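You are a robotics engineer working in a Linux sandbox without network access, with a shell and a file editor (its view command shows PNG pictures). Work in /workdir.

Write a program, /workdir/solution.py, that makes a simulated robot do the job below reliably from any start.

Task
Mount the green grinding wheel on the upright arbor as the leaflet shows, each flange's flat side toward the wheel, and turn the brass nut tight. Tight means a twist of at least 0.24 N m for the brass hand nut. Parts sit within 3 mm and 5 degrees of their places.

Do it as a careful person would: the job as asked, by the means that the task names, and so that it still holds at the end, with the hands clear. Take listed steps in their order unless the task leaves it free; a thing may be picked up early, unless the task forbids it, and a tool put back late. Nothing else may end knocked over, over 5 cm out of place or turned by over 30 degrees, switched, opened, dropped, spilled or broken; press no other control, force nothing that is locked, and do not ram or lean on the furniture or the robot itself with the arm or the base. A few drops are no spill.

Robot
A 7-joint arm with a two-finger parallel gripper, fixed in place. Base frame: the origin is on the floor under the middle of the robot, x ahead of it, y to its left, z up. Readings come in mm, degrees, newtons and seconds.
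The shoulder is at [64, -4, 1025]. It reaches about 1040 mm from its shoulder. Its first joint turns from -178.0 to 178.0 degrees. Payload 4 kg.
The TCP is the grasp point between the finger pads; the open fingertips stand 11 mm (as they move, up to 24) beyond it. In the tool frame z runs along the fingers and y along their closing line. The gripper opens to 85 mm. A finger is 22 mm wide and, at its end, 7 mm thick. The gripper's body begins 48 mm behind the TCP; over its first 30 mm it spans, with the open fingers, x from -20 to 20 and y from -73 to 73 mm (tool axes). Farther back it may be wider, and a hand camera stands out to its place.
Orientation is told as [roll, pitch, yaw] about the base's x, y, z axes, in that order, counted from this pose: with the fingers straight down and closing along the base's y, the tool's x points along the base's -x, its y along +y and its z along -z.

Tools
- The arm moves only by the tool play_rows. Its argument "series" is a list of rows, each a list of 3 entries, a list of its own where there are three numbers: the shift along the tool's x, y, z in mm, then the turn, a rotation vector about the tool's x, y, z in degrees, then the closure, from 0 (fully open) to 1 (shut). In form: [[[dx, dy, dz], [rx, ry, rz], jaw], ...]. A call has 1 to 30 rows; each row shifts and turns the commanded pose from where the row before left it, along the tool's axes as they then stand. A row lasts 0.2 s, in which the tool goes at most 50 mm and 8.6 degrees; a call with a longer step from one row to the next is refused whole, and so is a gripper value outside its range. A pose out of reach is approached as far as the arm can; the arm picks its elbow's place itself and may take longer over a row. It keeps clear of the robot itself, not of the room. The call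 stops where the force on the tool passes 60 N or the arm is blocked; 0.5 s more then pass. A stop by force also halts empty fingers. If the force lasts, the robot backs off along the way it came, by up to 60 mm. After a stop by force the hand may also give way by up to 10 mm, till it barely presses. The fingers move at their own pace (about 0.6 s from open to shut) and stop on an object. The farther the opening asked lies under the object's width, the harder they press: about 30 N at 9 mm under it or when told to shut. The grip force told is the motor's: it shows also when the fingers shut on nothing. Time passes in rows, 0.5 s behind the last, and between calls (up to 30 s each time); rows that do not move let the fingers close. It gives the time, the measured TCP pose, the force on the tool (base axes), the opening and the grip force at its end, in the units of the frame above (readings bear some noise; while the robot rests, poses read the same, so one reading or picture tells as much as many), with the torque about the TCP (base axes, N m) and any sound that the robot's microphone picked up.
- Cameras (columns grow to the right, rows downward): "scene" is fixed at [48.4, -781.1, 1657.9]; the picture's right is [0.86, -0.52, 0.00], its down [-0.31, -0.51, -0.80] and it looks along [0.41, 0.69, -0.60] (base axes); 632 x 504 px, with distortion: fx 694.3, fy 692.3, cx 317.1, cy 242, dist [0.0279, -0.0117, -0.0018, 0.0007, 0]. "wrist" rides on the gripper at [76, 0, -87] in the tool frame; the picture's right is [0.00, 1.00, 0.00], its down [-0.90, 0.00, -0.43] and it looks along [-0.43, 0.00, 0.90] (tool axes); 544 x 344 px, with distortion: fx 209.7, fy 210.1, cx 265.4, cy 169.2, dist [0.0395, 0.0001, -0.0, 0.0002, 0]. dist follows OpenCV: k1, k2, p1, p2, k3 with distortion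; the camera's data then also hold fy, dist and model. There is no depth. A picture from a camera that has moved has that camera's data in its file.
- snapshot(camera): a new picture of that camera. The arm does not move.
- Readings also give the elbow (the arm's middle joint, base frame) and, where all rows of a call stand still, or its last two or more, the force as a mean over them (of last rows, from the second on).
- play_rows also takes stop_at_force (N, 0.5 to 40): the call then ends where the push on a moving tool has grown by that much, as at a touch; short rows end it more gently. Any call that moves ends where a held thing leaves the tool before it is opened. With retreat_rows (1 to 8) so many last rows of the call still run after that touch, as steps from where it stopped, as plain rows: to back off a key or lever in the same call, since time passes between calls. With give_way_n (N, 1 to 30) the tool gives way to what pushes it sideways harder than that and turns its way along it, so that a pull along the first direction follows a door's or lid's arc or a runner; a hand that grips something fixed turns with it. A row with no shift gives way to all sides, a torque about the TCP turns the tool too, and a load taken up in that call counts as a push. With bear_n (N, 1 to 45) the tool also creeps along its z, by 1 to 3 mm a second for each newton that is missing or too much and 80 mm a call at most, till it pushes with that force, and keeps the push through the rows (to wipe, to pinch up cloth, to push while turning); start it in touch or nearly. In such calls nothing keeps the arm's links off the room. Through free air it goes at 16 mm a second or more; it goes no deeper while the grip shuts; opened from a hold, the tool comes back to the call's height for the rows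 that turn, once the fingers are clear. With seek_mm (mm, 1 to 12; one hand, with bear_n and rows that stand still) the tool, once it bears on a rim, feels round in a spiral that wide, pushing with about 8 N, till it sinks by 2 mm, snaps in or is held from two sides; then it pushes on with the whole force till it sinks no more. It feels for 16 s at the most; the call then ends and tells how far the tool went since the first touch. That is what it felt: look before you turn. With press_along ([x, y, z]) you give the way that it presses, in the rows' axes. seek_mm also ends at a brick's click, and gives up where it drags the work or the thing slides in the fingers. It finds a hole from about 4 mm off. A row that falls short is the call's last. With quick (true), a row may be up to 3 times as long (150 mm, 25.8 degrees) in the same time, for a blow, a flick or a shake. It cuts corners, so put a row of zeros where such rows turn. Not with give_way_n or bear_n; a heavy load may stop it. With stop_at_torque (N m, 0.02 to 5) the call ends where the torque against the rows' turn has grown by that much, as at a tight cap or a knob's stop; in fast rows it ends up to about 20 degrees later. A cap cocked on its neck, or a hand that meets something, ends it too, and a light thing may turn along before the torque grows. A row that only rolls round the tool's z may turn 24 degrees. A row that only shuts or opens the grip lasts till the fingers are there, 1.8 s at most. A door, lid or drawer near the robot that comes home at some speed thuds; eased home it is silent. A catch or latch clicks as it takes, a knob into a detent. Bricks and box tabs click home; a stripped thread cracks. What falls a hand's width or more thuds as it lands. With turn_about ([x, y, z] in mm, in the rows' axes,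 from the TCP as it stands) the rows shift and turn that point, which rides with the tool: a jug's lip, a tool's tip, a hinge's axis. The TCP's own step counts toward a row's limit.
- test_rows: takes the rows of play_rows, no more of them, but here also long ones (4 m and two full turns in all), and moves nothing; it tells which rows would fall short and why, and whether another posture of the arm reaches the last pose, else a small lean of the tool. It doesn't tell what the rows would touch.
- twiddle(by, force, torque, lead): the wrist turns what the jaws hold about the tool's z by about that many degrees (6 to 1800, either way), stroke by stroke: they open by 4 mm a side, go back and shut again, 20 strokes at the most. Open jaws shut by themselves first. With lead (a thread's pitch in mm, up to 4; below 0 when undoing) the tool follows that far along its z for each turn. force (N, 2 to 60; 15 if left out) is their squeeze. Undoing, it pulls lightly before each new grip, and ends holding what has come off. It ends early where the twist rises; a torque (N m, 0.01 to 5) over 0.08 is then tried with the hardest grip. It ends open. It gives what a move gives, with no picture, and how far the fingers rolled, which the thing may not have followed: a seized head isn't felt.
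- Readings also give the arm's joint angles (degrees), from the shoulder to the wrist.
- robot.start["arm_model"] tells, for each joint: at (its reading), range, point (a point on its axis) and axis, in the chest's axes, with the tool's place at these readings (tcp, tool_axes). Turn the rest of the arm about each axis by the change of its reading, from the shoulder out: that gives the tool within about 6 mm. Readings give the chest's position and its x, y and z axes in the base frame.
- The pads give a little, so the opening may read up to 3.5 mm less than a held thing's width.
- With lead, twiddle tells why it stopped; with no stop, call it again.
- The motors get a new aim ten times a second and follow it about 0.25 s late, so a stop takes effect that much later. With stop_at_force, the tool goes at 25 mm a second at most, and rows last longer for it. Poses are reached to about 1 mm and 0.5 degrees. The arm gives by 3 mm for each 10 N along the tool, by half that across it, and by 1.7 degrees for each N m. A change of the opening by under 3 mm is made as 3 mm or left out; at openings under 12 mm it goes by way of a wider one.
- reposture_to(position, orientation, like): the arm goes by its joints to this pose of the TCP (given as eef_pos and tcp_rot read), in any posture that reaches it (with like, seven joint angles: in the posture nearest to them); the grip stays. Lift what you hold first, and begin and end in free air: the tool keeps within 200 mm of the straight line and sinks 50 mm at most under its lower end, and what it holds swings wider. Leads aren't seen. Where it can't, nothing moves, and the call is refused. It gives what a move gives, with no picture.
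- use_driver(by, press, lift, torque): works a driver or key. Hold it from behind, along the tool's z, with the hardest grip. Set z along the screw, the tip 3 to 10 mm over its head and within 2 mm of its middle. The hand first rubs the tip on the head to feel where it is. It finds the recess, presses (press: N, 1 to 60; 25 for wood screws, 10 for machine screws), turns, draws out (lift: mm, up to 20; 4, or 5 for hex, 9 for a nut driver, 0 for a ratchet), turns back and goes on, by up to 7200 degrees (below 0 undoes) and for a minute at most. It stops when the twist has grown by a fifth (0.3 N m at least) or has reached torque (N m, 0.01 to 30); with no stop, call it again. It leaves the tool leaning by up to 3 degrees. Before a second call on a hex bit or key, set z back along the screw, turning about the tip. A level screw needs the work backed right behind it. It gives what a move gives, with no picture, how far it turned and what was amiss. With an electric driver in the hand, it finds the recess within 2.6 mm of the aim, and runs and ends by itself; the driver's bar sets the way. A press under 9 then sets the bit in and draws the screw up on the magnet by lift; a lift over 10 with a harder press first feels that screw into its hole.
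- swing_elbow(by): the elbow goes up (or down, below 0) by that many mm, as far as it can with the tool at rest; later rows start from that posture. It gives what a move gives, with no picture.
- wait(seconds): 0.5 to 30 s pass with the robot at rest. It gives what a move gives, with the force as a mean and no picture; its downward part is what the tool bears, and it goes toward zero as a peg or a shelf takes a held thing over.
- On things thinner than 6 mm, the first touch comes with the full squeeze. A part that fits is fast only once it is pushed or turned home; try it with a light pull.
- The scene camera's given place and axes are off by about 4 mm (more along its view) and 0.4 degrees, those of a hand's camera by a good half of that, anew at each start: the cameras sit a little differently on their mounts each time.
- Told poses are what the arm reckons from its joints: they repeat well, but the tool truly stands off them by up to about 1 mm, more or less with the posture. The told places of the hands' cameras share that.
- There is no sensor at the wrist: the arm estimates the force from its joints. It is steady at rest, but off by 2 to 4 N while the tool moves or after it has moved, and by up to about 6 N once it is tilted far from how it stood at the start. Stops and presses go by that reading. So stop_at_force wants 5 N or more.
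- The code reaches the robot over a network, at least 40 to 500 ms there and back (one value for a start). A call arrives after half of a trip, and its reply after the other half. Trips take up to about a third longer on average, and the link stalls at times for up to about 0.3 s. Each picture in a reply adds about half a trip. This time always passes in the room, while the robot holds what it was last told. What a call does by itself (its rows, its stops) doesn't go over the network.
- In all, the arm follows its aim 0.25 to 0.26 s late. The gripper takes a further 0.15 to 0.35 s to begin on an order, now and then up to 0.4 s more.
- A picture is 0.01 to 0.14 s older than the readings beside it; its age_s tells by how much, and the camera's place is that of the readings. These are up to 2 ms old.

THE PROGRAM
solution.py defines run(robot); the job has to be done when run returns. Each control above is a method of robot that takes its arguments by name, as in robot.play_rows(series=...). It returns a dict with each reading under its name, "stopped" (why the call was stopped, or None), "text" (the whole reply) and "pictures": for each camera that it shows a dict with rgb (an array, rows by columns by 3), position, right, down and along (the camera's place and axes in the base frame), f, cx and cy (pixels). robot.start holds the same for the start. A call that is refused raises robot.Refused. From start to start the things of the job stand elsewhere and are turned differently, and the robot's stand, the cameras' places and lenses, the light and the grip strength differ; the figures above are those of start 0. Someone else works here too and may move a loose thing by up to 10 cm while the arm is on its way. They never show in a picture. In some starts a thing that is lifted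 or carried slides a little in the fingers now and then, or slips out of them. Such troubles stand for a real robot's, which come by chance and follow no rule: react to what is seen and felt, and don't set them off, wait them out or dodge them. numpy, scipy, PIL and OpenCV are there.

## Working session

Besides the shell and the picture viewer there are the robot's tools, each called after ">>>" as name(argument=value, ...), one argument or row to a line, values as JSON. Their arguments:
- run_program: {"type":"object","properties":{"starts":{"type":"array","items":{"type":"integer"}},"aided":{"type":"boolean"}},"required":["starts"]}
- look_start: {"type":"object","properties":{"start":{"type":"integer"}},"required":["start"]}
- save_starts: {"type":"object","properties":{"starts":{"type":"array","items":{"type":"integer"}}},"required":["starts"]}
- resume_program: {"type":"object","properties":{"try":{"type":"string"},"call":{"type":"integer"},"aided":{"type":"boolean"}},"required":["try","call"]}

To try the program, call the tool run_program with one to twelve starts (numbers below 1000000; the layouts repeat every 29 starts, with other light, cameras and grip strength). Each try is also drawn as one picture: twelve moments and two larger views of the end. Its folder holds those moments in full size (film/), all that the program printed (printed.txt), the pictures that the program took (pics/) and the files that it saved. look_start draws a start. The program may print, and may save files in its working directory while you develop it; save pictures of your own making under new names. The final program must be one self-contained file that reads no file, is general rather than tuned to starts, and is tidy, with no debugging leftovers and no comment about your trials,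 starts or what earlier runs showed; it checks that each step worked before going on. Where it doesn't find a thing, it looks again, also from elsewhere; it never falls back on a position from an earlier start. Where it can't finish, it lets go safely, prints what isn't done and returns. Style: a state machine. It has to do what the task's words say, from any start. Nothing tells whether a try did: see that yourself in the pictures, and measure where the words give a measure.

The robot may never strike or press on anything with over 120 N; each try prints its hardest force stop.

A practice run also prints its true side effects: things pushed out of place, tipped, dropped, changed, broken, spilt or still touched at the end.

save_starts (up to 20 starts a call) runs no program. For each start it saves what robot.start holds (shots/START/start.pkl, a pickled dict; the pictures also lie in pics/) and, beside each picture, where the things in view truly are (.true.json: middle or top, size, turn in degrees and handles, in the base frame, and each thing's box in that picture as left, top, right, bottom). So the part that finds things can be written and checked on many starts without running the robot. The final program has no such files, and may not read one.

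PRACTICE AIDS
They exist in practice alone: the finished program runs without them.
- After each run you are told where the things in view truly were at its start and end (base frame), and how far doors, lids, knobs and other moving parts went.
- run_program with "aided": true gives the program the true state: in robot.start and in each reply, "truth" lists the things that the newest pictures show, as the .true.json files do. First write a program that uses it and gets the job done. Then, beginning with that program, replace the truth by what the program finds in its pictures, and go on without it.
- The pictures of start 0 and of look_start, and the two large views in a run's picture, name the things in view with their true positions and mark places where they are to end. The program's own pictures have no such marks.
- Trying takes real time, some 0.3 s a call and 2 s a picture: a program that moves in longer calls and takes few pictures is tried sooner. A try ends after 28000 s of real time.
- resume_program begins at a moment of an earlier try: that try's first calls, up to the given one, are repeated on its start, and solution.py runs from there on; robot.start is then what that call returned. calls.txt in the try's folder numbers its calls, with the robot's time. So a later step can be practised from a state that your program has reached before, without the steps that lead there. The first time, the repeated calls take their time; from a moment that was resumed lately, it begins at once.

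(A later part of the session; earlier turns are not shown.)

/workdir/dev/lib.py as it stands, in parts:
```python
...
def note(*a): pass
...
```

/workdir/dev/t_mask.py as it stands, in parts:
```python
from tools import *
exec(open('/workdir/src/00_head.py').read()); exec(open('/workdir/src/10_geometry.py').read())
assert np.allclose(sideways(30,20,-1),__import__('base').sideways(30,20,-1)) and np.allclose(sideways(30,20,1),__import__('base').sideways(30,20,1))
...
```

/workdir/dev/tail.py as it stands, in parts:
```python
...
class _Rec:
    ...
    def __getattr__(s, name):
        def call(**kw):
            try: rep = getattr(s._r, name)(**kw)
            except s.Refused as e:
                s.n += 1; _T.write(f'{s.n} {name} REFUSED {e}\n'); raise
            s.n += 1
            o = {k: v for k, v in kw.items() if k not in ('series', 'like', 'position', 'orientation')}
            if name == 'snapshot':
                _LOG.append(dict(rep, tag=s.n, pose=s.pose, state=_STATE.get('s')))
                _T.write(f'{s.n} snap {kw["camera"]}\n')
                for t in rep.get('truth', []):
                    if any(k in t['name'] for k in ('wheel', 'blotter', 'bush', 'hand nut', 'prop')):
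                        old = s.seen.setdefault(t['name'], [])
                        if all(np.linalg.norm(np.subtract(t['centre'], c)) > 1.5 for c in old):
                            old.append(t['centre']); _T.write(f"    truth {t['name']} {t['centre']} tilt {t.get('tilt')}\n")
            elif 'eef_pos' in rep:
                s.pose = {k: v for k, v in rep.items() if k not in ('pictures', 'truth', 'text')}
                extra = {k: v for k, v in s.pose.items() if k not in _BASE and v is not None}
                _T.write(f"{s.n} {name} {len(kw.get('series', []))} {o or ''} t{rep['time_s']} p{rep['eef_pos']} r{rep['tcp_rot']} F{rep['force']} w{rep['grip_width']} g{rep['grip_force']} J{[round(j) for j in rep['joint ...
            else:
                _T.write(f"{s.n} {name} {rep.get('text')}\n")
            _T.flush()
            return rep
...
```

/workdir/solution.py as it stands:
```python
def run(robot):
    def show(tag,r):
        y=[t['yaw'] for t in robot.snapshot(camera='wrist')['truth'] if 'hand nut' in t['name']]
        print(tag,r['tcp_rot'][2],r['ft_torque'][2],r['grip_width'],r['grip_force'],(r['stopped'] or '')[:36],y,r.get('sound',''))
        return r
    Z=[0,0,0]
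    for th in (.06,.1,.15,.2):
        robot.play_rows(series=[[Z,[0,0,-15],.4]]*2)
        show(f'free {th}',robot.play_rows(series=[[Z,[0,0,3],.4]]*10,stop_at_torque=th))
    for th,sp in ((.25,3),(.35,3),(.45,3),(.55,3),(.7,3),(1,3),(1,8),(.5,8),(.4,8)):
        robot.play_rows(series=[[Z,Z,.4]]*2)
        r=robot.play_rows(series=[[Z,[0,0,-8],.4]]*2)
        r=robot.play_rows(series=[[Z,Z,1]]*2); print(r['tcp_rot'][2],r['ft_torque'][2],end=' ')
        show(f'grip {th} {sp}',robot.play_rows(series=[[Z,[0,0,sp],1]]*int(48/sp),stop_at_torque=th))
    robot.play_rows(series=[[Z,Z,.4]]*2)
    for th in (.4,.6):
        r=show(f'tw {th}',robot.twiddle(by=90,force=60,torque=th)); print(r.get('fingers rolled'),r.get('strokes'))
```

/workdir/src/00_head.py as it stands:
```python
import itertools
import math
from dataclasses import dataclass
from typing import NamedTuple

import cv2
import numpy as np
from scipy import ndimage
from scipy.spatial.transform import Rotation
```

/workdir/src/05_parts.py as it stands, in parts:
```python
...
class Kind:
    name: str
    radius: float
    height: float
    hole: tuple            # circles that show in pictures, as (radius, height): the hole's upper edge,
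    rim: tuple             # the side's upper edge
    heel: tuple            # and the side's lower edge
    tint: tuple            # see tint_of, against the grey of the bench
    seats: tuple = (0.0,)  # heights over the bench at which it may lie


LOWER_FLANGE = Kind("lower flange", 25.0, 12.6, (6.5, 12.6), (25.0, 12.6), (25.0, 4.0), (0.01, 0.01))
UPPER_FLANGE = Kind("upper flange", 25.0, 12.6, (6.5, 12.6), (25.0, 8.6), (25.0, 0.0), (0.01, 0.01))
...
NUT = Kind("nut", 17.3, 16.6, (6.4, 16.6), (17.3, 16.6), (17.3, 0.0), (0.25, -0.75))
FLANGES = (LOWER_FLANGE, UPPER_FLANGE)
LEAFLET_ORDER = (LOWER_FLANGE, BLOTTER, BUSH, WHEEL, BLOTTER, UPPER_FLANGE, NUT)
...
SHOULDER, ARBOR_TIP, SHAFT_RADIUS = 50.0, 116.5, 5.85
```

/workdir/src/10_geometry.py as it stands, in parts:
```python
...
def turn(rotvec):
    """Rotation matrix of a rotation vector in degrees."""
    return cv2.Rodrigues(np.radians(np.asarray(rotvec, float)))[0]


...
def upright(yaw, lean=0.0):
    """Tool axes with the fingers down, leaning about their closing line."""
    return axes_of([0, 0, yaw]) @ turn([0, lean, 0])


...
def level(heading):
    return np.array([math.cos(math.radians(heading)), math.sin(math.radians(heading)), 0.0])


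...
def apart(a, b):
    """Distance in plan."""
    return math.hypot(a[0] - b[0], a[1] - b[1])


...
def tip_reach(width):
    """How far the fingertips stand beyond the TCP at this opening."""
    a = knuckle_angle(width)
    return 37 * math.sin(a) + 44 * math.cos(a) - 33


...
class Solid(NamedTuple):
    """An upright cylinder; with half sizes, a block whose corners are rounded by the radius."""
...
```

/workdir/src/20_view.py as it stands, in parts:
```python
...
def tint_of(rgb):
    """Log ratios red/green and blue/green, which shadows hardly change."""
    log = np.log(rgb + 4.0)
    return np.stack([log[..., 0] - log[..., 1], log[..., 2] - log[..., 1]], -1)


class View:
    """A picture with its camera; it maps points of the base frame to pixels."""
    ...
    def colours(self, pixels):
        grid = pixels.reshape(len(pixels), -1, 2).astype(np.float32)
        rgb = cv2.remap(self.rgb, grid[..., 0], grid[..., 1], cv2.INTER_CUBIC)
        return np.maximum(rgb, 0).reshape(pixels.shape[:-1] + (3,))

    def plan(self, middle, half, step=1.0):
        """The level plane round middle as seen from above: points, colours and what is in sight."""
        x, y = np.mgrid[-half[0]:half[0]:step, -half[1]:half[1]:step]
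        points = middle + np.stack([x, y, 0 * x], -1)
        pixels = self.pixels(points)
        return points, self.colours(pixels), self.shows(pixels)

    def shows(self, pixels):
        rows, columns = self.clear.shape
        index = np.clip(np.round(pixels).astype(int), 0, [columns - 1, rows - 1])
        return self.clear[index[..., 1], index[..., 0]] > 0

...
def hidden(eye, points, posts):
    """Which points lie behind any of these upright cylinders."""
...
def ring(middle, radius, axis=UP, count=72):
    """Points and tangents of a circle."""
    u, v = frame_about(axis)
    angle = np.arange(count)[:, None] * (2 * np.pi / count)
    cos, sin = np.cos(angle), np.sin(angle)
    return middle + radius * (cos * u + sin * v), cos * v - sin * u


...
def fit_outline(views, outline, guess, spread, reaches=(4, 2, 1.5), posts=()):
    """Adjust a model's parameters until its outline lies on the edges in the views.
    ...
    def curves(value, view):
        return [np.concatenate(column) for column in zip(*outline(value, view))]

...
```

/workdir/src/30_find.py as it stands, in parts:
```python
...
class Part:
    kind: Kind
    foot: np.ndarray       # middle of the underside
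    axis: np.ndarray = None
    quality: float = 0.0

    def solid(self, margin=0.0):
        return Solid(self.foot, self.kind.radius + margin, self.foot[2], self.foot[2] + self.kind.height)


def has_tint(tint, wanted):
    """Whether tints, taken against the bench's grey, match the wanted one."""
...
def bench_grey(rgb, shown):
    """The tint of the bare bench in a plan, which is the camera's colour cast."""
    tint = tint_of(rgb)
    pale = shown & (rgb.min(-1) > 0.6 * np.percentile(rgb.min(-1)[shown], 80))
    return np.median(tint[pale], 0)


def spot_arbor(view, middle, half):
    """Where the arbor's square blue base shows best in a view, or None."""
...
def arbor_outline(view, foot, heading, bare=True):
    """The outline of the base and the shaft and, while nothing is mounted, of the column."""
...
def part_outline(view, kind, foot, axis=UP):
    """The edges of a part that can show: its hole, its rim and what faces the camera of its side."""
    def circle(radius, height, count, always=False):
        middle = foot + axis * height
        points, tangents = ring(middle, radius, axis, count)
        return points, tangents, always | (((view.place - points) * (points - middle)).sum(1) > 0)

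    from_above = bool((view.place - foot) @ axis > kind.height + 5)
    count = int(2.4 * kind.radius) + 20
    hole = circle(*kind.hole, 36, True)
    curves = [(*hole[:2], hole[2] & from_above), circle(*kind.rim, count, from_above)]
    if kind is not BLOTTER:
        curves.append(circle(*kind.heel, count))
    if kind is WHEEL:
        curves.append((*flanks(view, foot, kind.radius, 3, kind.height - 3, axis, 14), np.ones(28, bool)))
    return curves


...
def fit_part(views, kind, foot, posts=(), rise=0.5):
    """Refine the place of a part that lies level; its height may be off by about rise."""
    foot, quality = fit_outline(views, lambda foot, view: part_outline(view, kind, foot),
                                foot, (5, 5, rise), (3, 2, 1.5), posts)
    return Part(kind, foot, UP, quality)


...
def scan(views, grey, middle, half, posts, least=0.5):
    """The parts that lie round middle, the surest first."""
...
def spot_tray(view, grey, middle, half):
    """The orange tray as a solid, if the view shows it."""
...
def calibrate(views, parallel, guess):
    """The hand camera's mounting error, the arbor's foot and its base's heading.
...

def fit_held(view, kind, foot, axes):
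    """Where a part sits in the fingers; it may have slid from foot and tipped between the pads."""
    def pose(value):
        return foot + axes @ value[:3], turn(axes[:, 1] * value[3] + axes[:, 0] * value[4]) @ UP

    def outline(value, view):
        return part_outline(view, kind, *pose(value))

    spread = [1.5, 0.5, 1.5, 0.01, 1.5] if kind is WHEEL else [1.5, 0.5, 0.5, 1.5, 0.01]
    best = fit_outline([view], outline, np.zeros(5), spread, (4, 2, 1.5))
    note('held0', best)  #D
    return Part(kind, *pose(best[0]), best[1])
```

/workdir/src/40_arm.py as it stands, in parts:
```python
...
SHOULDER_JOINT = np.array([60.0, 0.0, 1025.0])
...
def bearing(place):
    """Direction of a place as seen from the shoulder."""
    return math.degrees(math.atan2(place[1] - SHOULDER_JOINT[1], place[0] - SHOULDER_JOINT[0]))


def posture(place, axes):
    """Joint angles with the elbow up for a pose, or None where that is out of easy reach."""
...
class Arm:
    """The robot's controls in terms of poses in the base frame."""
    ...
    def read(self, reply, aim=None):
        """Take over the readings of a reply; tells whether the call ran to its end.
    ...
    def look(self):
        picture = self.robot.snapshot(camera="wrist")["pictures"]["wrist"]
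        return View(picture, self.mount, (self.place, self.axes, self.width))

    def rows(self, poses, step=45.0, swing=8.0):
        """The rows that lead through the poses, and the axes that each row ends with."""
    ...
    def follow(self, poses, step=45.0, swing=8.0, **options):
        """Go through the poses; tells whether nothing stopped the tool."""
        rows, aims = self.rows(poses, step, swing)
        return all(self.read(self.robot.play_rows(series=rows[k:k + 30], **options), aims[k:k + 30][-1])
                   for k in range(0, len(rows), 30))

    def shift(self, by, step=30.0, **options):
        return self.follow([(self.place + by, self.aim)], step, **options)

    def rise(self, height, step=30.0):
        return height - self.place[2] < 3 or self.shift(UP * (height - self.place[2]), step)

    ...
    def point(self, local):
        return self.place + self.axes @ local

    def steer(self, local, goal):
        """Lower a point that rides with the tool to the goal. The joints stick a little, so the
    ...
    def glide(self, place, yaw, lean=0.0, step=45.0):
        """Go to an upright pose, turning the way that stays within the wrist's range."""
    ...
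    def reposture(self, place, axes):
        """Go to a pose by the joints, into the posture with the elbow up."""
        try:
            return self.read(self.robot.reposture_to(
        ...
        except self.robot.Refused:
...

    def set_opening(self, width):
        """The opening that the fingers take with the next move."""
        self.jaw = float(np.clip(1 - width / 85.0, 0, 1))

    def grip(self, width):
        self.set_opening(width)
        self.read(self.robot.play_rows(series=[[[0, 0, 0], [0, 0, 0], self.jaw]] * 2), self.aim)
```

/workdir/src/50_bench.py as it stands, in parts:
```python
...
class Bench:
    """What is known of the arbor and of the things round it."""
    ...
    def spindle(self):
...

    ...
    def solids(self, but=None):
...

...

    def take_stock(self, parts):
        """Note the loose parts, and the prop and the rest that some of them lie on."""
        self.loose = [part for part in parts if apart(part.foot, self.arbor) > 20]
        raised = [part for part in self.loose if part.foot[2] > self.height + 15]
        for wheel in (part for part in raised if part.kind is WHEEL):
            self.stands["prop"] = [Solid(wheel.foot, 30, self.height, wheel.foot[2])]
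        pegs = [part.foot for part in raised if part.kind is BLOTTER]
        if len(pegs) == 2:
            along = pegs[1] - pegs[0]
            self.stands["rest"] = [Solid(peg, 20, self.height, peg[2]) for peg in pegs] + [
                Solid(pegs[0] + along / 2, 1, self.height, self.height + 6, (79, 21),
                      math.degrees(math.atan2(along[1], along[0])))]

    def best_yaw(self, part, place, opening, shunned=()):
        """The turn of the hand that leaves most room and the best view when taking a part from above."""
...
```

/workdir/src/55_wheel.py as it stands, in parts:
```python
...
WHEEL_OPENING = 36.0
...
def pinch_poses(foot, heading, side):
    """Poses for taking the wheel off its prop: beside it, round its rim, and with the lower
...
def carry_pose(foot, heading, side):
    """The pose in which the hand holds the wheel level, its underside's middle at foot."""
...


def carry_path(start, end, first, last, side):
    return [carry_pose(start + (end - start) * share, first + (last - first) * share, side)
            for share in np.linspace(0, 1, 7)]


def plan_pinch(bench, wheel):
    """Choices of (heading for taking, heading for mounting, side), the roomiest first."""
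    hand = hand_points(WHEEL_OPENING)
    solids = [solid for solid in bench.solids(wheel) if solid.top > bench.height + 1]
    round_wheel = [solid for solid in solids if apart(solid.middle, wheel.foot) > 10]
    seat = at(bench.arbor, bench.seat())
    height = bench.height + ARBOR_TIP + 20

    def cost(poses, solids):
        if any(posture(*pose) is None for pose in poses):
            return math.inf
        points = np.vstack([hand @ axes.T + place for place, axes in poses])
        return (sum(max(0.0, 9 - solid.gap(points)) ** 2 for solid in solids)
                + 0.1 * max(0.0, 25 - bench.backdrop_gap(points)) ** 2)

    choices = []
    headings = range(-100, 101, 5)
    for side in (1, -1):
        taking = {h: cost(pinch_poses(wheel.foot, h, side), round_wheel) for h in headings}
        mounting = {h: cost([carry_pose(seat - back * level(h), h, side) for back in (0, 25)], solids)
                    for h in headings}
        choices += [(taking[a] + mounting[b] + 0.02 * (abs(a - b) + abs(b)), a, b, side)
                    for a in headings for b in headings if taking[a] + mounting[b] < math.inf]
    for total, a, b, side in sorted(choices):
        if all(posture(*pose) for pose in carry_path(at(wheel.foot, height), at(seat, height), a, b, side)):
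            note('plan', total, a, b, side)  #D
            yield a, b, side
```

```bash
cd /workdir; python3 - <<'E'
p='src/05_parts.py'; s=open(p).read()
a=s.index('LOWER_FLANGE = '); b=s.index('FLANGES =')
s=s[:a]+'''LOWER_FLANGE = Kind("lower flange", 25.0, 13.0, (6.4, 12.3), (24.85, 13.0), (24.8, 4.4), (0.01, 0.01))
UPPER_FLANGE = Kind("upper flange", 25.0, 13.0, (6.4, 12.1), (24.9, 8.8), (24.8, 0.0), (0.01, 0.01))
BLOTTER = Kind("blotter", 27.0, 0.8, (6.8, 0.9), (26.95, 0.7), (27.0, 0.0), (0.9, -0.12), (18.0,))
BUSH = Kind("bush", 15.5, 18.8, (6.4, 18.5), (15.35, 18.2), (15.35, 0.8), (-0.38, 0.5))
WHEEL = Kind("wheel", 50.0, 20.0, (16.0, 20.0), (50.0, 20.0), (50.0, 0.0), (-0.17, -0.13), (30.0,))
NUT = Kind("nut", 17.3, 17.0, (6.35, 16.8), (16.85, 17.0), (17.45, 4.6), (0.25, -0.75))
'''+s[b:]
s+='THREAD_PITCH, THREAD_TRAVEL = 1.75, 10.5\n'
open(p,'w').write(s)

p='src/30_find.py'; s=open(p).read()
s=s[:s.index('def fit_held')]+'''def fit_arbor(views, foot, heading, posts, bare):
    """Refine the arbor's place, which the arm's errors shift a little with its posture."""
    found, share = fit_outline(views, lambda foot, view: arbor_outline(view, foot, heading, bare),
                               foot, (1.5, 1.5, 0.7), (3, 2, 1.5), posts)
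    note('arbor', found - foot, share)  #D
    return found if share > 0.5 else foot


def shows_colour(view, part, grey, posts=()):
    """Whether the view has the part's colour where its top or, from the side, its rim should be."""
    kind = part.kind
    if (view.place - part.foot) @ part.axis > kind.height + 15:
        points = ring(part.foot + part.axis * kind.rim[1], 0.3 * kind.hole[0] + 0.7 * kind.radius, part.axis)[0]
    else:
        points = ring(part.foot + part.axis * kind.height / 2, 0.6 * kind.radius, part.axis)[0]
    pixels = view.pixels(points)
    seen = view.shows(pixels) & ~hidden(view.place, points, posts)
    if seen.sum() < 10:
        return False
    tint = np.median(tint_of(view.colours(pixels[seen])), 0) - grey
    note('tint', kind.name, tint)  #D
    return np.linalg.norm(tint) < 0.3 if kind in FLANGES else bool(has_tint(tint, kind.tint))


def fit_held(view, part, axes, posts=()):
    """Where a part sits between the pads; it may have slid or tipped from where it was."""
    kind = part.kind
    sideways_grip = kind is WHEEL
    pivot = part.foot + part.axis * kind.height / 2

    def pose(value):
        axis = turn(axes[:, 0 if sideways_grip else 1] * value[3]) @ part.axis
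        return pivot + axes @ value[:3] - axis * kind.height / 2, axis

    def outline(value, view):
        swollen = {name: np.add(getattr(kind, name), (value[4], 0)) for name in ("rim", "heel")}
        return part_outline(view, replace(kind, **swollen), *pose(value))

    def fit(guess, spread, reaches):
        return fit_outline([view], outline, guess, spread, reaches, posts)

    in_place = fit(np.zeros(5), [1.0, 1.0, 1.0 if sideways_grip else 0.4, 0.6, 0.12], (3, 2, 1.5))
    guesses = [(x, 0, z, tip, 0) for x, z, tip in ((0, 0, 0), (0, 4, 0), (0, 8, 0), (0, -4, 0), (5, 0, 0),
                                                  (-5, 0, 0), (0, 2, 14), (0, 2, -14))]
    slid = max((fit(guess, [2, 1, 4, 6, 0.12], (6, 4, 2, 1.5)) for guess in guesses), key=lambda found: found[1])
    note('held', kind.name, in_place, slid)  #D
    value, share = slid if slid[1] > in_place[1] + 0.1 else in_place
    return Part(kind, *pose(value), share)
'''
s=s.replace('''    if kind is not BLOTTER:
        curves.append(circle''','''    if kind.height > 2:
        curves.append(circle''').replace("    if kind is WHEEL:\n        curves.append((*flanks","    if not from_above:\n        curves.append((*flanks")
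s=s.replace("    axis: np.ndarray = None\n    quality: float = 0.0\n","    axis: np.ndarray\n    quality: float = 1.0\n")
s=s.replace('''    def solid(self, margin=0.0):''','''    def tilt(self):
        return math.degrees(math.acos(min(self.axis[2], 1.0)))

    def solid(self, margin=0.0):''')
open(p,'w').write(s)
p='src/00_head.py'; s=open(p).read()
s=s.replace('import dataclass\n','import dataclass, replace\n')
open(p,'w').write(s)
p='src/40_arm.py'; s=open(p).read()
s=s.replace('''    def set_opening''','''    def reaches(self, poses):
        return "every row is in reach" in self.robot.test_rows(series=self.rows(poses, 1e3, 180)[0])["text"]

    def seek(self, along):
        """Feel round for the hole while pressing along a direction of the base frame."""
        self.read(self.robot.play_rows(series=self.still_rows(3), bear_n=8, seek_mm=4,
                                       press_along=(self.aim.T @ along).tolist()))

    def still_rows(self, count):
        return [[[0, 0, 0], [0, 0, 0], self.jaw]] * count

    def set_opening''').replace("series=[[[0, 0, 0], [0, 0, 0], self.jaw]] * 2","series=self.still_rows(2)")
open(p,'w').write(s)
E
cat > src/60_job.py <<'E'
# ---------------------------------------------------------------- the job

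BENCH_HEIGHT = 740.0       # first guess; the height is measured at the arbor
MOUNT_YAW = 90.0
FINGER_ENDS = {LOWER_FLANGE: 2.5, UPPER_FLANGE: 2.5, BLOTTER: -2.8, BUSH: 5.0, NUT: 4.5}  # over the underside
SETBACKS_A_STEP = 8


class Stuck(Exception):
    """The job cannot be finished."""


class Job:
    """The state machine: each state is a method that returns the next state."""

    def __init__(self, robot):
        self.robot = robot
        self.arm = Arm(robot)
        self.bench = None
        self.guess = None          # rough place of the arbor
        self.part = None           # the part that is being fetched
        self.held = None           # its foot and axis in the tool's axes while it is held
        self.axis_foot = None      # the arbor's foot as seen from the present posture
        self.pinch = None          # headings and side for the wheel
        self.shunned = []          # turns of the hand that failed in this step
        self.setbacks = 0

    def run(self):
        state = self.find_arbor
        try:
            while state:
                note('STATE', state.__name__); _STATE['s'] = state.__name__  #D
                state = state()
        except (Stuck, self.robot.Refused) as reason:
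            self.give_up(reason)

    def setback(self, reason, state):
        note('SETBACK', reason)  #D
        self.setbacks += 1
        if self.setbacks > SETBACKS_A_STEP:
            raise Stuck(reason)
        return state

    @property
    def due(self):
        return LEAFLET_ORDER[len(self.bench.stack)]

    # ------------------------------------------------------------ getting one's bearings

    def stand_up(self, heading, yaw):
        """Rise clear of everything and take the usual posture."""
        arm = self.arm
        height = BENCH_HEIGHT + 350
        arm.rise(height, 45)
        if not any(arm.reposture(at(SHOULDER_JOINT + out * level(heading), height), upright(yaw + heading))
                   for out in (440, 380, 500)):
            raise Stuck("the arm cannot take its working posture")

    def overview(self, middle, height=300):
        views = []
        for offset, yaw in (((-90, 170), 270), ((-120, 30), 180), ((-90, -140), 90)):
            self.arm.glide(middle + at(offset, height), yaw)
            views.append(self.arm.look())
        return views

    def find_arbor(self):
        area = np.array([650, 100, BENCH_HEIGHT]), (320, 500)
        self.stand_up((10, 10, 35, -20)[self.setbacks % 4], 270)
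        if self.setbacks == 0:
            view = View(self.robot.snapshot(camera="scene")["pictures"]["scene"])
        else:
            view = self.arm.look()
        self.guess = spot_arbor(view, *area)
        if self.guess is None:
            return self.setback("the arbor is not in sight", self.find_arbor)
        return self.measure_arbor

    def measure_arbor(self):
        arm = self.arm
        high = self.overview(self.guess)
        places = [place for view in high if (place := spot_arbor(view, self.guess, (110, 110))) is not None]
        if len(places) < 2 or apart(places[0], places[-1]) > 25:
            return self.setback("the arbor is not where it seemed", self.find_arbor)
        guess = (places[0] + places[-1]) / 2
        parallel, leaning = [], []
        for offset in ((0, 0, 260), (-40, 45, 155), (30, -20, 155), (0, 0, 150)):
            arm.glide(guess + offset, MOUNT_YAW)
            parallel.append(arm.look())
        for lean in (20, -20):
            arm.glide(guess + UP * SHOULDER - upright(270, lean)[:, 2] * 120, 270, lean)
            leaning.append(arm.look())
        arm.glide(guess + UP * 170, 270)
        mount, arbor, heading, share = calibrate(high + parallel + leaning, parallel, guess)
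        _STATE['cal'] = (mount.copy(), arbor.copy(), heading)  #D
        if share < 0.6:
            return self.setback("the arbor cannot be measured", self.find_arbor)
        arm.mount, self.setbacks = mount, 0
        grey = bench_grey(*high[1].plan(arbor - [60, 0, 0], (150, 300), 3.0)[1:])
        self.bench = Bench(arbor, heading, grey)
        self.bench.take_stock(high)
        return self.choose

    def survey(self):
        """Look over the whole bench again, each time from a little elsewhere."""
        arm, bench = self.arm, self.bench
        arm.rise(bench.cruise)
        arm.set_opening(85)
        self.bench.take_stock(self.overview(bench.arbor + 40 * level(137 * self.setbacks) * (self.setbacks > 1)))
        return self.choose

    def choose(self):
        parts = [part for part in self.bench.loose if part.kind is self.due]
        if not parts:
            return self.setback(f"the {self.due.name} is not to be seen", self.survey)
        self.part = parts[0]
        return self.pinch_wheel if self.due is WHEEL else self.grasp

    # ------------------------------------------------------------ parts that are taken from above

    def find_again(self, views, rise=0.5):
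        """Refine the place of the chosen part; tells whether it still lies there."""
        bench, part = self.bench, self.part
        seen = fit_part(views, part.kind, part.foot, bench.posts(part), rise)
        note('again', seen, seen.foot - part.foot)  #D
        if seen.quality < 0.42 or not shows_colour(views[-1], seen, bench.grey, bench.posts(part)):
            return False
        part.foot = seen.foot
        return True

    def grasp(self):
        arm, bench, part, kind = self.arm, self.bench, self.part, self.due
        opening = 2 * kind.radius + 12
        reach = FINGER_ENDS[kind] + tip_reach(2 * kind.radius)
        yaw = bench.best_yaw(part, part.foot + UP * reach, opening, self.shunned)
        arm.rise(bench.cruise)
        arm.set_opening(opening)
        if not arm.glide(at(part.foot, bench.cruise), yaw):
            self.shunned.append(yaw)
            return self.setback(f"the {kind.name} is out of reach", self.survey)
        views = [arm.look()]
        if not (self.find_again(views) and bench.unchanged(views[0], part.foot)):
            return self.setback("things have been moved", self.survey)
        free = arm.follow([(part.foot + UP * (reach + kind.height + 12), upright(yaw))], stop_at_force=10)
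        if free and not (self.find_again([arm.look()]) and self.find_again(views + [arm.look()])):
            return self.setback(f"the {kind.name} has been moved", self.survey)
        free = free and arm.follow([(part.foot + UP * height, upright(yaw))
                                    for height in (reach + kind.height + 6, reach)], stop_at_force=10)
        if not (free and self.close_on(kind)):
            self.shunned.append(yaw)
            arm.grip(opening)
            return self.setback(f"the {kind.name} could not be gripped", self.survey)
        _STATE.setdefault('picks', []).append((kind.name, part.foot, self.robot.n))  #D
        self.held = (part.foot - arm.place) @ arm.axes * [1, 0, 1], part.axis @ arm.axes
        bench.loose.remove(part)
        return self.carry

    def close_on(self, kind):
        arm = self.arm
        if kind is not BLOTTER:
            arm.grip(2 * kind.radius - 10)
            return abs(arm.width - 2 * kind.radius + 1) < 3.5
        # Paper must not buckle, so the opening is narrowed by half millimetres until the pads
        # just bear; the fingers make such a small change only by way of a wider opening.
        for width in np.arange(2 * kind.radius - 0.7, 2 * kind.radius - 3.5, -0.5):
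            arm.grip(width)
            if arm.reply["grip_force"] > 1.2:
                return True
            arm.grip(width + 4)
        return False

    def in_hand(self):
        return Part(self.due, self.arm.point(self.held[0]), self.arm.axes @ self.held[1])

    def see_held(self, view):
        """Measure where the part sits in the fingers; tells whether it is still there."""
        arm, bench = self.arm, self.bench
        if arm.width < {BLOTTER: 0, WHEEL: 15}.get(self.due, 2 * self.due.radius - 6):
            return False
        _STATE.setdefault('hovers', []).append((self.due.name, self.in_hand(), self.robot.n, arm.mount.copy()))  #D
        part = fit_held(view, self.in_hand(), arm.axes, bench.spindle()[1:2])
        if part.quality > 0.4 and shows_colour(view, part, bench.grey):
            self.held = (part.foot - arm.place) @ arm.axes, part.axis @ arm.axes
            return True
        return self.due is not BLOTTER

    def carry(self):
        arm, bench = self.arm, self.bench
        if not (arm.rise(bench.cruise, 20) and arm.glide(at(bench.arbor, bench.cruise), MOUNT_YAW, step=30)):
            return self.setback(f"the {self.due.name} has slipped", self.after_slip)
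        return self.align

    def after_slip(self):
        arm = self.arm
        if arm.reply["grip_force"] > 0.8 and self.see_held(arm.look()):
            return self.carry
        self.held = None
        return self.inspect

    def align(self):
        """Bring the part level over the arbor's tip, measuring both in one picture."""
        arm, bench = self.arm, self.bench
        axes = arm.aim
        for _ in range(3):
            hover = bench.arbor + UP * (ARBOR_TIP + 14) - axes @ self.held[0]
            arm.follow([(hover, axes)], 20, 4)
            view = arm.look()
            if not self.see_held(view):
                return self.setback(f"the {self.due.name} has slipped", self.after_slip)
            part = self.in_hand()
            if part.tilt() < 3:
                break
            axes = turn(np.degrees(np.cross(part.axis, UP))) @ arm.axes
        posts = [thing.solid(2) for thing in bench.stack + [part]]
        self.axis_foot = fit_arbor([view], bench.arbor, bench.heading, posts, not bench.stack)
        if not arm.steer(self.held[0], at(self.axis_foot, bench.height + ARBOR_TIP + 2)):
            return self.setback(f"the {self.due.name} has slipped", self.after_slip)
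        return self.insert

    def over_seat(self):
        """How far the held part is above the place where it should come to rest."""
        gap = self.in_hand().foot[2] - self.bench.seat() - (THREAD_TRAVEL if self.due is NUT else 0)
        note('gap', gap, self.in_hand().foot[:2] - self.axis_foot[:2])  #D
        return gap

    def insert(self):
        arm, kind = self.arm, self.due
        if kind is BLOTTER:
            ends = arm.place[2] - tip_reach(arm.width)
            arm.shift(-UP * (min(ends, self.in_hand().foot[2]) - self.bench.seat() - 0.5), 10, stop_at_force=8)
            return self.release
        arm.shift(-UP * (self.over_seat() + 4), 10, stop_at_force=6)
        if self.over_seat() > 2.5 and not self.see_held(arm.look()):
            return self.setback(f"the {kind.name} has slipped", self.after_slip)
        if self.over_seat() > 2.5 and self.setbacks % 2:
            arm.seek(-UP)
        if self.over_seat() > 2.5:
            arm.shift(UP * (self.bench.height + ARBOR_TIP + 14 - self.in_hand().foot[2]), 10)
            return self.setback(f"the {kind.name} does not go on", self.align)
        return self.screw if kind is NUT else self.release

    def release(self):
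        if not self.bench.stack:
            self.centre_camera()
        self.arm.grip(2 * self.due.radius + 12)
        self.held = None
        return self.inspect

    def centre_camera(self):
        """A held part lies midway between the pads, which shows the camera's sideways error."""
        self.arm.mount[0] -= self.held[0][1]
        self.bench.arbor -= self.held[0][1] * self.arm.axes[:, 1]

    def inspect(self):
        """See whether the part that is due sits on the arbor."""
        arm, bench, kind = self.arm, self.bench, self.due
        arm.rise(bench.cruise)
        arm.set_opening(85)
        for yaw in (MOUNT_YAW, MOUNT_YAW + 50):
            arm.glide(at(bench.arbor, bench.cruise), yaw)
            if bench.is_seated(arm.look(), kind):
                bench.stack.append(Part(kind, at(bench.arbor, bench.seat()), UP))
                self.setbacks, self.shunned = 0, []
                return self.finish if kind is NUT else self.choose
        return self.setback(f"the {kind.name} is not on the arbor", self.survey)

    # ------------------------------------------------------------ the wheel, which is taken from the side

    def pinch_wheel(self):
        arm, bench, wheel = self.arm, self.bench, self.part
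        arm.set_opening(WHEEL_OPENING)
        arm.rise(bench.height + 330, 45)
        for self.pinch in itertools.islice(plan_pinch(bench, wheel, self.shunned), 0, 60, 6):
            first, last, side = self.pinch
            poses = pinch_poses(wheel.foot, first, side)
            place, axes = poses[0]
            if arm.reposture(place + UP * 260, axes) and arm.reaches(
                    poses + carry_path(bench, wheel.foot, *self.pinch) + [seat_pose(bench, last, side)]):
                break
        else:
            raise Stuck("there is no room to take the wheel from the side")
        for height in (70, 0):
            place = pinch_poses(wheel.foot, first, side)[0][0]
            if not arm.follow([(place + UP * height, axes)], stop_at_force=10):
                self.shunned.append(first)
                return self.setback("something is in the way beside the wheel", self.leave_wheel)
            if not self.find_again([arm.look()], 1.5):
                return self.setback("the wheel has been moved", self.leave_wheel)
        beside, round_rim, tipped = pinch_poses(wheel.foot, first, side)
        if arm.follow([beside, round_rim], 10, stop_at_force=10) and arm.follow([tipped], 3, 2):
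            arm.grip(0)
        if abs(arm.width - WHEEL.height + 1) > 3.5:
            self.shunned.append(first)
            arm.grip(WHEEL_OPENING)
            arm.follow([round_rim, beside], 5, 2)
            return self.setback("the wheel could not be gripped", self.leave_wheel)
        place, axes = carry_pose(np.zeros(3), first, side)
        self.held = -place @ axes, UP @ axes
        bench.loose.remove(wheel)
        return self.carry_wheel

    def carry_wheel(self):
        """Carry the wheel over the arbor; pictures from two places give the arbor's distance."""
        arm, bench = self.arm, self.bench
        path = carry_path(bench, self.part.foot, *self.pinch)
        views = []
        for poses in ([(arm.place + UP * 50, arm.aim)] + path[:-1], path[-1:]):
            if not arm.follow(poses, 15, 4):
                return self.setback("the wheel has slipped", self.leave_wheel)
            views.append(arm.look())
        self.see_held(views[-1])
        posts = [thing.solid(1) for thing in bench.stack]
        self.axis_foot = fit_arbor(views, bench.arbor, bench.heading, posts, False)
        return self.lower_wheel

    def lower_wheel(self):
        arm, bench = self.arm, self.bench
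        bush_top = bench.seat() + BUSH.height
        arm.shift(at(self.axis_foot, self.in_hand().foot[2]) - self.in_hand().foot)
        arm.shift(UP * (bush_top + 12 - self.in_hand().foot[2]), stop_at_force=10)
        if not self.see_held(arm.look()):
            return self.setback("the wheel has slipped", self.leave_wheel)
        arm.steer(self.held[0], at(self.axis_foot, bush_top + 2))
        arm.shift(-UP * (self.over_seat() + 4), 5, stop_at_force=6)
        if self.over_seat() > 2.5:
            arm.seek(-UP)
        if self.over_seat() > 2.5:
            arm.shift(UP * (bush_top + 12 - self.in_hand().foot[2]), 5)
            return self.setback("the wheel does not go over the bush", self.lower_wheel)
        return self.leave_wheel

    def leave_wheel(self):
        arm = self.arm
        arm.grip(WHEEL_OPENING - 4)
        self.held = None
        arm.shift(-28 * level(math.degrees(math.atan2(arm.axes[1, 2], arm.axes[0, 2]))), 10)
        self.stand_up(bearing(self.bench.arbor), MOUNT_YAW)
        return self.inspect

    # ------------------------------------------------------------ the nut

    def screw(self):
        arm = self.arm
        rolled, needed = 0.0, 360 * THREAD_TRAVEL / THREAD_PITCH
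        self.held = None
        while rolled < needed + 300:
            by = float(np.clip(needed + 320 - rolled, 90, 720))
            if not arm.read(self.robot.twiddle(by=by, force=20, torque=0.3, lead=THREAD_PITCH)):
                break
            rolled += max(arm.reply["fingers rolled"], 90)
        return self.tighten

    def tighten(self):
        """Hard strokes until the nut has withstood well over the twist that is asked for."""
        arm = self.arm
        felt = 0
        for stroke in range(10):
            arm.grip(2 * NUT.radius + 12)
            arm.glide(arm.place, MOUNT_YAW + 70 + 10 * stroke)
            arm.grip(0)
            limit = 0.32 if stroke % 2 else 0.55
            felt += not arm.follow([(arm.place, arm.aim @ turn([0, 0, 48]))], swing=8, stop_at_torque=limit)
            if felt >= 2 and stroke >= 4:
                break
        note('felt', felt, stroke)  #D
        if not felt:
            raise Stuck("the nut does not get tight")
        return self.release

    # ------------------------------------------------------------ the end

    def finish(self):
        self.arm.glide(self.bench.arbor + [-150, 0, 300], MOUNT_YAW)
        print("The wheel is mounted and the nut is tight.")

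    def give_up(self, reason):
        mounted = len(self.bench.stack) if self.bench else 0
        print(f"Stopped: {reason}. Not mounted: {', '.join(kind.name for kind in LEAFLET_ORDER[mounted:])}.")


def run(robot):
    Job(robot).run()
E
python3 - <<'E'
p='/workdir/src/50_bench.py'; s=open(p).read()
s=s.replace('''    def take_stock(self, parts):
        """Note the loose parts, and the prop and the rest that some of them lie on."""
        self.loose = [part for part in parts if apart(part.foot, self.arbor) > 20]
''','''    def unchanged(self, view, place):
        """Whether all the parts that a view shows round a place were known to lie there."""
        seen = scan([view], self.grey, at(place, self.height), (90, 90), self.spindle(), 0.62)
        return all(any(apart(part.foot, known.foot) < 12 for known in self.loose) or apart(part.foot, self.arbor) < 60
                   for part in seen)

    def is_seated(self, view, kind):
        """Whether a part of this kind sits on top of what is mounted."""
        seat, shaft = at(self.arbor, self.seat()), [Solid(self.arbor, 8, self.height, self.height + ARBOR_TIP)]
        posts = [] if kind is NUT else shaft
        part = fit_part([view], kind, seat, posts, 2)
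        note('seated', part, part.foot - seat)  #D
        return (part.quality > 0.45 and apart(part.foot, seat) < 3 and abs(part.foot[2] - seat[2]) < 3
                and shows_colour(view, part, self.grey, posts))

    def take_stock(self, views):
        """Note the loose parts, the prop and the rest that some of them lie on, and the tray."""
        area = self.arbor + [-60, 35, 0], (230, 420)
        self.loose = [part for part in scan(views, self.grey, *area, self.spindle())
                      if apart(part.foot, self.arbor) > 20]
        self.stands["tray"] = [tray for view in views for tray in spot_tray(view, self.grey, area[0], (230, 520))]
        note('stock', self.loose, self.stands["tray"])  #D
''')
open(p,'w').write(s)
p='/workdir/src/55_wheel.py'; s=open(p).read()
a=s.index('def carry_path'); b=s.index('def plan_pinch')
s=s[:a]+'''def seat_pose(bench, heading, side, back=0.0):
    return carry_pose(at(bench.arbor, bench.seat()) - back * level(heading), heading, side)


def carry_path(bench, start, first, last, side):
    """Poses from over the prop to over the arbor; the last step runs across the camera's view."""
    height = bench.height + ARBOR_TIP + 20
    start, end = at(start, height), at(bench.arbor, height)
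    near = end - 35 * level(last + 90)
    return [carry_pose(start + (near - start) * share, first + (last - first) * share, side)
            for share in np.linspace(0, 1, 7)] + [carry_pose(end, last, side)]


'''+s[b:]
s=s.replace("def plan_pinch(bench, wheel):","def plan_pinch(bench, wheel, shunned=()):")
s=s.replace('''    seat = at(bench.arbor, bench.seat())
    height = bench.height + ARBOR_TIP + 20
''','')
s=s.replace("[carry_pose(seat - back * level(h), h, side) for back in (0, 25)]","[seat_pose(bench, h, side, back) for back in (0, 28)]")
s=s.replace("round_wheel) for h in headings}","round_wheel)\n                  + sum(100 for other in shunned if abs(h - other) < 20) for h in headings}")
s=s.replace("carry_path(at(wheel.foot, height), at(seat, height), a, b, side)","carry_path(bench, wheel.foot, a, b, side)")
s=s.replace("    solids = [solid for solid in bench.solids(wheel) if solid.top > bench.height + 1]\n","    solids = bench.solids(wheel)\n")
open(p,'w').write(s)
E
cat > sum.sh <<'E'
#!/bin/bash
# sum.sh RUNIDX : one line per start + setbacks
cd /workdir
for d in $(ls -d runs/$1_start* | sort -t t -k3 -n); do
  echo "== ${d#runs/}: $(tail -1 $d/printed.txt | cut -c1-130) | $(grep -h '^# felt' $d/trace.txt | cut -c3-) seeks $(grep -c seek_mm $d/trace.txt)"
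  awk '/^[0-9]/{n=$1} /^# STATE/{s=$3} /^# SETBACK/{$1="";$2="";printf "   [%s %s]%s\n",n,s,$0}' $d/trace.txt | head -${N:-6}
done
E
chmod +x sum.sh; ./build.sh
```

```text
1289 solution.py
```

>>> run_program(
  starts=[0,4,5,6,7,8],
  aided=true,
)

```text
start 0: the program crashed; ended at 605 s after 240 calls; force stops 0; side effects: none; picture: runs/015_start0/film.png
truly, at the start (base frame, mm): wheel flange middle [691.0, 213.0, 746.0], turned -96.0 degrees; paper blotter middle [585.0, 100.0, 758.0], turned -90.0 degrees; reducing bush middle [724.0, 149.0, 749.0], turned 167.0 degrees; green grinding wheel middle [669.0, -155.0, 780.0], turned -85.0 degrees; paper blotter middle [585.0, 10.0, 758.0], turned -90.0 degrees; wheel flange middle [580.0, -75.0, 747.0], turned -1.0 degrees; brass hand nut middle [565.0, 172.0, 748.0], turned -93.0 degrees; blotter rest middle [585.0, 55.0, 751.0], turned -90.0 degrees; round wooden prop middle [669.0, -155.0, 755.0], turned -85.0 degrees
truly, at the end (base frame, mm): paper blotter middle [734.0, 30.0, 824.0], turned -96.0 degrees; green grinding wheel middle [734.0, 30.0, 814.0], turned -56.0 degrees; wheel flange middle [735.0, 30.0, 831.0], turned 16.0 degrees; brass hand nut middle [735.0, 30.0, 846.0], turned -129.0 degrees; blotter rest middle [585.0, 55.0, 751.0], turned -90.0 degrees; round wooden prop middle [670.0, -155.0, 755.0], turned -85.0 degrees
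The wheel is mounted and the nut is tight.
Traceback (most recent call last):
  File "solution.py", line 1289, in run
    finally: _pickle.dump(dict(log=_LOG, keep=_STATE), open('log.pkl', 'wb'))
             ~~~~~~~~~~~~^^^^^^^^^^^^^^^^^^^^^^^^^^^^^^^^^^^^^^^^^^^^^^^^^^^^
_pickle.PicklingError: Can't pickle <class '<run_path>.Part'>: import of module '<run_path>' failed

start 4: the program crashed; ended at 569 s after 200 calls; force stops 0; side effects: none; picture: runs/015_start4/film.png
truly, at the start (base frame, mm): wheel flange middle [646.0, 402.0, 746.0], turned -112.0 degrees; paper blotter middle [521.0, 313.0, 758.0], turned -76.0 degrees; reducing bush middle [586.0, 123.0, 749.0], turned 58.0 degrees; green grinding wheel middle [540.0, 22.0, 780.0], turned -110.0 degrees; paper blotter middle [543.0, 226.0, 758.0], turned -76.0 degrees; wheel flange middle [644.0, 314.0, 747.0], turned -43.0 degrees; brass hand nut middle [662.0, 64.0, 748.0], turned -131.0 degrees; round wooden prop middle [540.0, 22.0, 755.0], turned -110.0 degrees; orange scrap tray middle [620.0, -175.0, 755.0], turned 0.0 degrees; blotter rest middle [532.0, 269.0, 751.0], turned -76.0 degrees
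truly, at the end (base frame, mm): paper blotter middle [685.0, 180.0, 824.0], turned -102.0 degrees; green grinding wheel middle [684.0, 180.0, 814.0], turned -111.0 degrees; wheel flange middle [685.0, 180.0, 831.0], turned -61.0 degrees; brass hand nut middle [685.0, 180.0, 846.0], turned -155.0 degrees; blotter rest middle [532.0, 269.0, 751.0], turned -76.0 degrees; round wooden prop middle [541.0, 21.0, 755.0], turned -110.0 degrees
The wheel is mounted and the nut is tight.
Traceback (most recent call last):
  File "solution.py", line 1289, in run
    finally: _pickle.dump(dict(log=_LOG, keep=_STATE), open('log.pkl', 'wb'))
             ~~~~~~~~~~~~^^^^^^^^^^^^^^^^^^^^^^^^^^^^^^^^^^^^^^^^^^^^^^^^^^^^
_pickle.PicklingError: Can't pickle <class '<run_path>.Part'>: import of module '<run_path>' failed

start 5: the program crashed; ended at 641 s after 211 calls; force stops 0; side effects: none; picture: runs/015_start5/film.png
truly, at the start (base frame, mm): wheel flange middle [547.0, 259.0, 746.0], turned -111.0 degrees; paper blotter middle [532.0, 120.0, 758.0], turned -97.0 degrees; reducing bush middle [558.0, -139.0, 749.0], turned -174.0 degrees; green grinding wheel middle [692.0, -59.0, 780.0], turned -91.0 degrees; paper blotter middle [522.0, 31.0, 758.0], turned -97.0 degrees; wheel flange middle [678.0, 348.0, 747.0], turned -85.0 degrees; brass hand nut middle [553.0, -54.0, 748.0], turned 34.0 degrees; clamp plate middle [525.0, -425.0, 744.0], turned -90.0 degrees; orange scrap tray middle [620.0, -275.0, 755.0], turned 0.0 degrees
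truly, at the end (base frame, mm): paper blotter middle [685.0, 81.0, 824.0], turned -103.0 degrees; green grinding wheel middle [685.0, 80.0, 814.0], turned -93.0 degrees; wheel flange middle [685.0, 80.0, 831.0], turned -105.0 degrees; brass hand nut middle [685.0, 80.0, 846.0], turned 25.0 degrees; blotter rest middle [527.0, 76.0, 751.0], turned -97.0 degrees; round wooden prop middle [693.0, -60.0, 755.0], turned -91.0 degrees
The wheel is mounted and the nut is tight.
Traceback (most recent call last):
  File "solution.py", line 1289, in run
    finally: _pickle.dump(dict(log=_LOG, keep=_STATE), open('log.pkl', 'wb'))
             ~~~~~~~~~~~~^^^^^^^^^^^^^^^^^^^^^^^^^^^^^^^^^^^^^^^^^^^^^^^^^^^^
_pickle.PicklingError: Can't pickle <class '<run_path>.Part'>: import of module '<run_path>' failed

start 6: the program crashed; ended at 617 s after 228 calls; force stops 0; side effects: none; picture: runs/015_start6/film.png
truly, at the start (base frame, mm): wheel flange middle [511.0, 347.0, 746.0], turned -70.0 degrees; paper blotter middle [400.0, 231.0, 758.0], turned -81.0 degrees; reducing bush middle [391.0, 65.0, 749.0], turned 68.0 degrees; green grinding wheel middle [591.0, -61.0, 780.0], turned -59.0 degrees; paper blotter middle [414.0, 142.0, 758.0], turned -81.0 degrees; wheel flange middle [620.0, 272.0, 747.0], turned -93.0 degrees; brass hand nut middle [434.0, -86.0, 748.0], turned 79.0 degrees; blotter rest middle [407.0, 187.0, 751.0], turned -81.0 degrees
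truly, at the end (base frame, mm): paper blotter middle [585.0, 130.0, 824.0], turned -105.0 degrees; green grinding wheel middle [585.0, 130.0, 814.0], turned -60.0 degrees; wheel flange middle [585.0, 130.0, 831.0], turned 11.0 degrees; brass hand nut middle [585.0, 130.0, 846.0], turned 79.0 degrees; blotter rest middle [407.0, 187.0, 751.0], turned -81.0 degrees; round wooden prop middle [591.0, -61.0, 755.0], turned -59.0 degrees; arbor leaflet middle [832.0, 135.0, 873.0], turned -103.0 degrees
The wheel is mounted and the nut is tight.
Traceback (most recent call last):
  File "solution.py", line 1289, in run
    finally: _pickle.dump(dict(log=_LOG, keep=_STATE), open('log.pkl', 'wb'))
             ~~~~~~~~~~~~^^^^^^^^^^^^^^^^^^^^^^^^^^^^^^^^^^^^^^^^^^^^^^^^^^^^
_pickle.PicklingError: Can't pickle <class '<run_path>.Part'>: import of module '<run_path>' failed

start 7: the program crashed; ended at 531 s after 208 calls; force stops 0; side effects: none; picture: runs/015_start7/film.png
truly, at the start (base frame, mm): wheel flange middle [623.0, 295.0, 746.0], turned -83.0 degrees; paper blotter middle [557.0, 191.0, 758.0], turned -122.0 degrees; reducing bush middle [503.0, 36.0, 749.0], turned 8.0 degrees; green grinding wheel middle [620.0, -133.0, 780.0], turned -64.0 degrees; paper blotter middle [509.0, 115.0, 758.0], turned -122.0 degrees; wheel flange middle [603.0, -36.0, 747.0], turned -168.0 degrees; brass hand nut middle [522.0, 297.0, 748.0], turned 42.0 degrees; blotter rest middle [533.0, 153.0, 751.0], turned -122.0 degrees
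truly, at the end (base frame, mm): paper blotter middle [685.0, 80.0, 824.0], turned -103.0 degrees; green grinding wheel middle [685.0, 80.0, 814.0], turned -45.0 degrees; wheel flange middle [685.0, 80.0, 831.0], turned -156.0 degrees; brass hand nut middle [685.0, 80.0, 846.0], turned -3.0 degrees; blotter rest middle [533.0, 153.0, 751.0], turned -122.0 degrees; round wooden prop middle [621.0, -133.0, 755.0], turned -64.0 degrees; arbor leaflet middle [896.0, 127.0, 873.0], turned -104.0 degrees
The wheel is mounted and the nut is tight.
Traceback (most recent call last):
  File "solution.py", line 1289, in run
    finally: _pickle.dump(dict(log=_LOG, keep=_STATE), open('log.pkl', 'wb'))
             ~~~~~~~~~~~~^^^^^^^^^^^^^^^^^^^^^^^^^^^^^^^^^^^^^^^^^^^^^^^^^^^^
_pickle.PicklingError: Can't pickle <class '<run_path>.Part'>: import of module '<run_path>' failed

start 8: the program crashed; ended at 514 s after 197 calls; force stops 0; side effects: none; picture: runs/015_start8/film.png
truly, at the start (base frame, mm): wheel flange middle [621.0, 353.0, 746.0], turned -84.0 degrees; paper blotter middle [513.0, 189.0, 758.0], turned -82.0 degrees; reducing bush middle [682.0, -71.0, 749.0], turned -89.0 degrees; green grinding wheel middle [614.0, -65.0, 780.0], turned -70.0 degrees; paper blotter middle [525.0, 100.0, 758.0], turned -82.0 degrees; wheel flange middle [535.0, 288.0, 747.0], turned 126.0 degrees; brass hand nut middle [537.0, -138.0, 748.0], turned 35.0 degrees; round wooden prop middle [614.0, -65.0, 755.0], turned -70.0 degrees; orange scrap tray middle [620.0, -275.0, 755.0], turned 0.0 degrees; clamp plate middle [525.0, -425.0, 744.0], turned -90.0 degrees
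truly, at the end (base frame, mm): paper blotter middle [685.0, 80.0, 824.0], turned -95.0 degrees; green grinding wheel middle [685.0, 79.0, 814.0], turned -65.0 degrees; wheel flange middle [685.0, 80.0, 831.0], turned 105.0 degrees; brass hand nut middle [685.0, 80.0, 846.0], turned 34.0 degrees; blotter rest middle [519.0, 145.0, 751.0], turned -82.0 degrees; round wooden prop middle [614.0, -65.0, 755.0], turned -70.0 degrees; arbor leaflet middle [912.0, 109.0, 873.0], turned -104.0 degrees
The wheel is mounted and the nut is tight.
Traceback (most recent call last):
  File "solution.py", line 1289, in run
    finally: _pickle.dump(dict(log=_LOG, keep=_STATE), open('log.pkl', 'wb'))
             ~~~~~~~~~~~~^^^^^^^^^^^^^^^^^^^^^^^^^^^^^^^^^^^^^^^^^^^^^^^^^^^^
_pickle.PicklingError: Can't pickle <class '<run_path>.Part'>: import of module '<run_path>' failed
```

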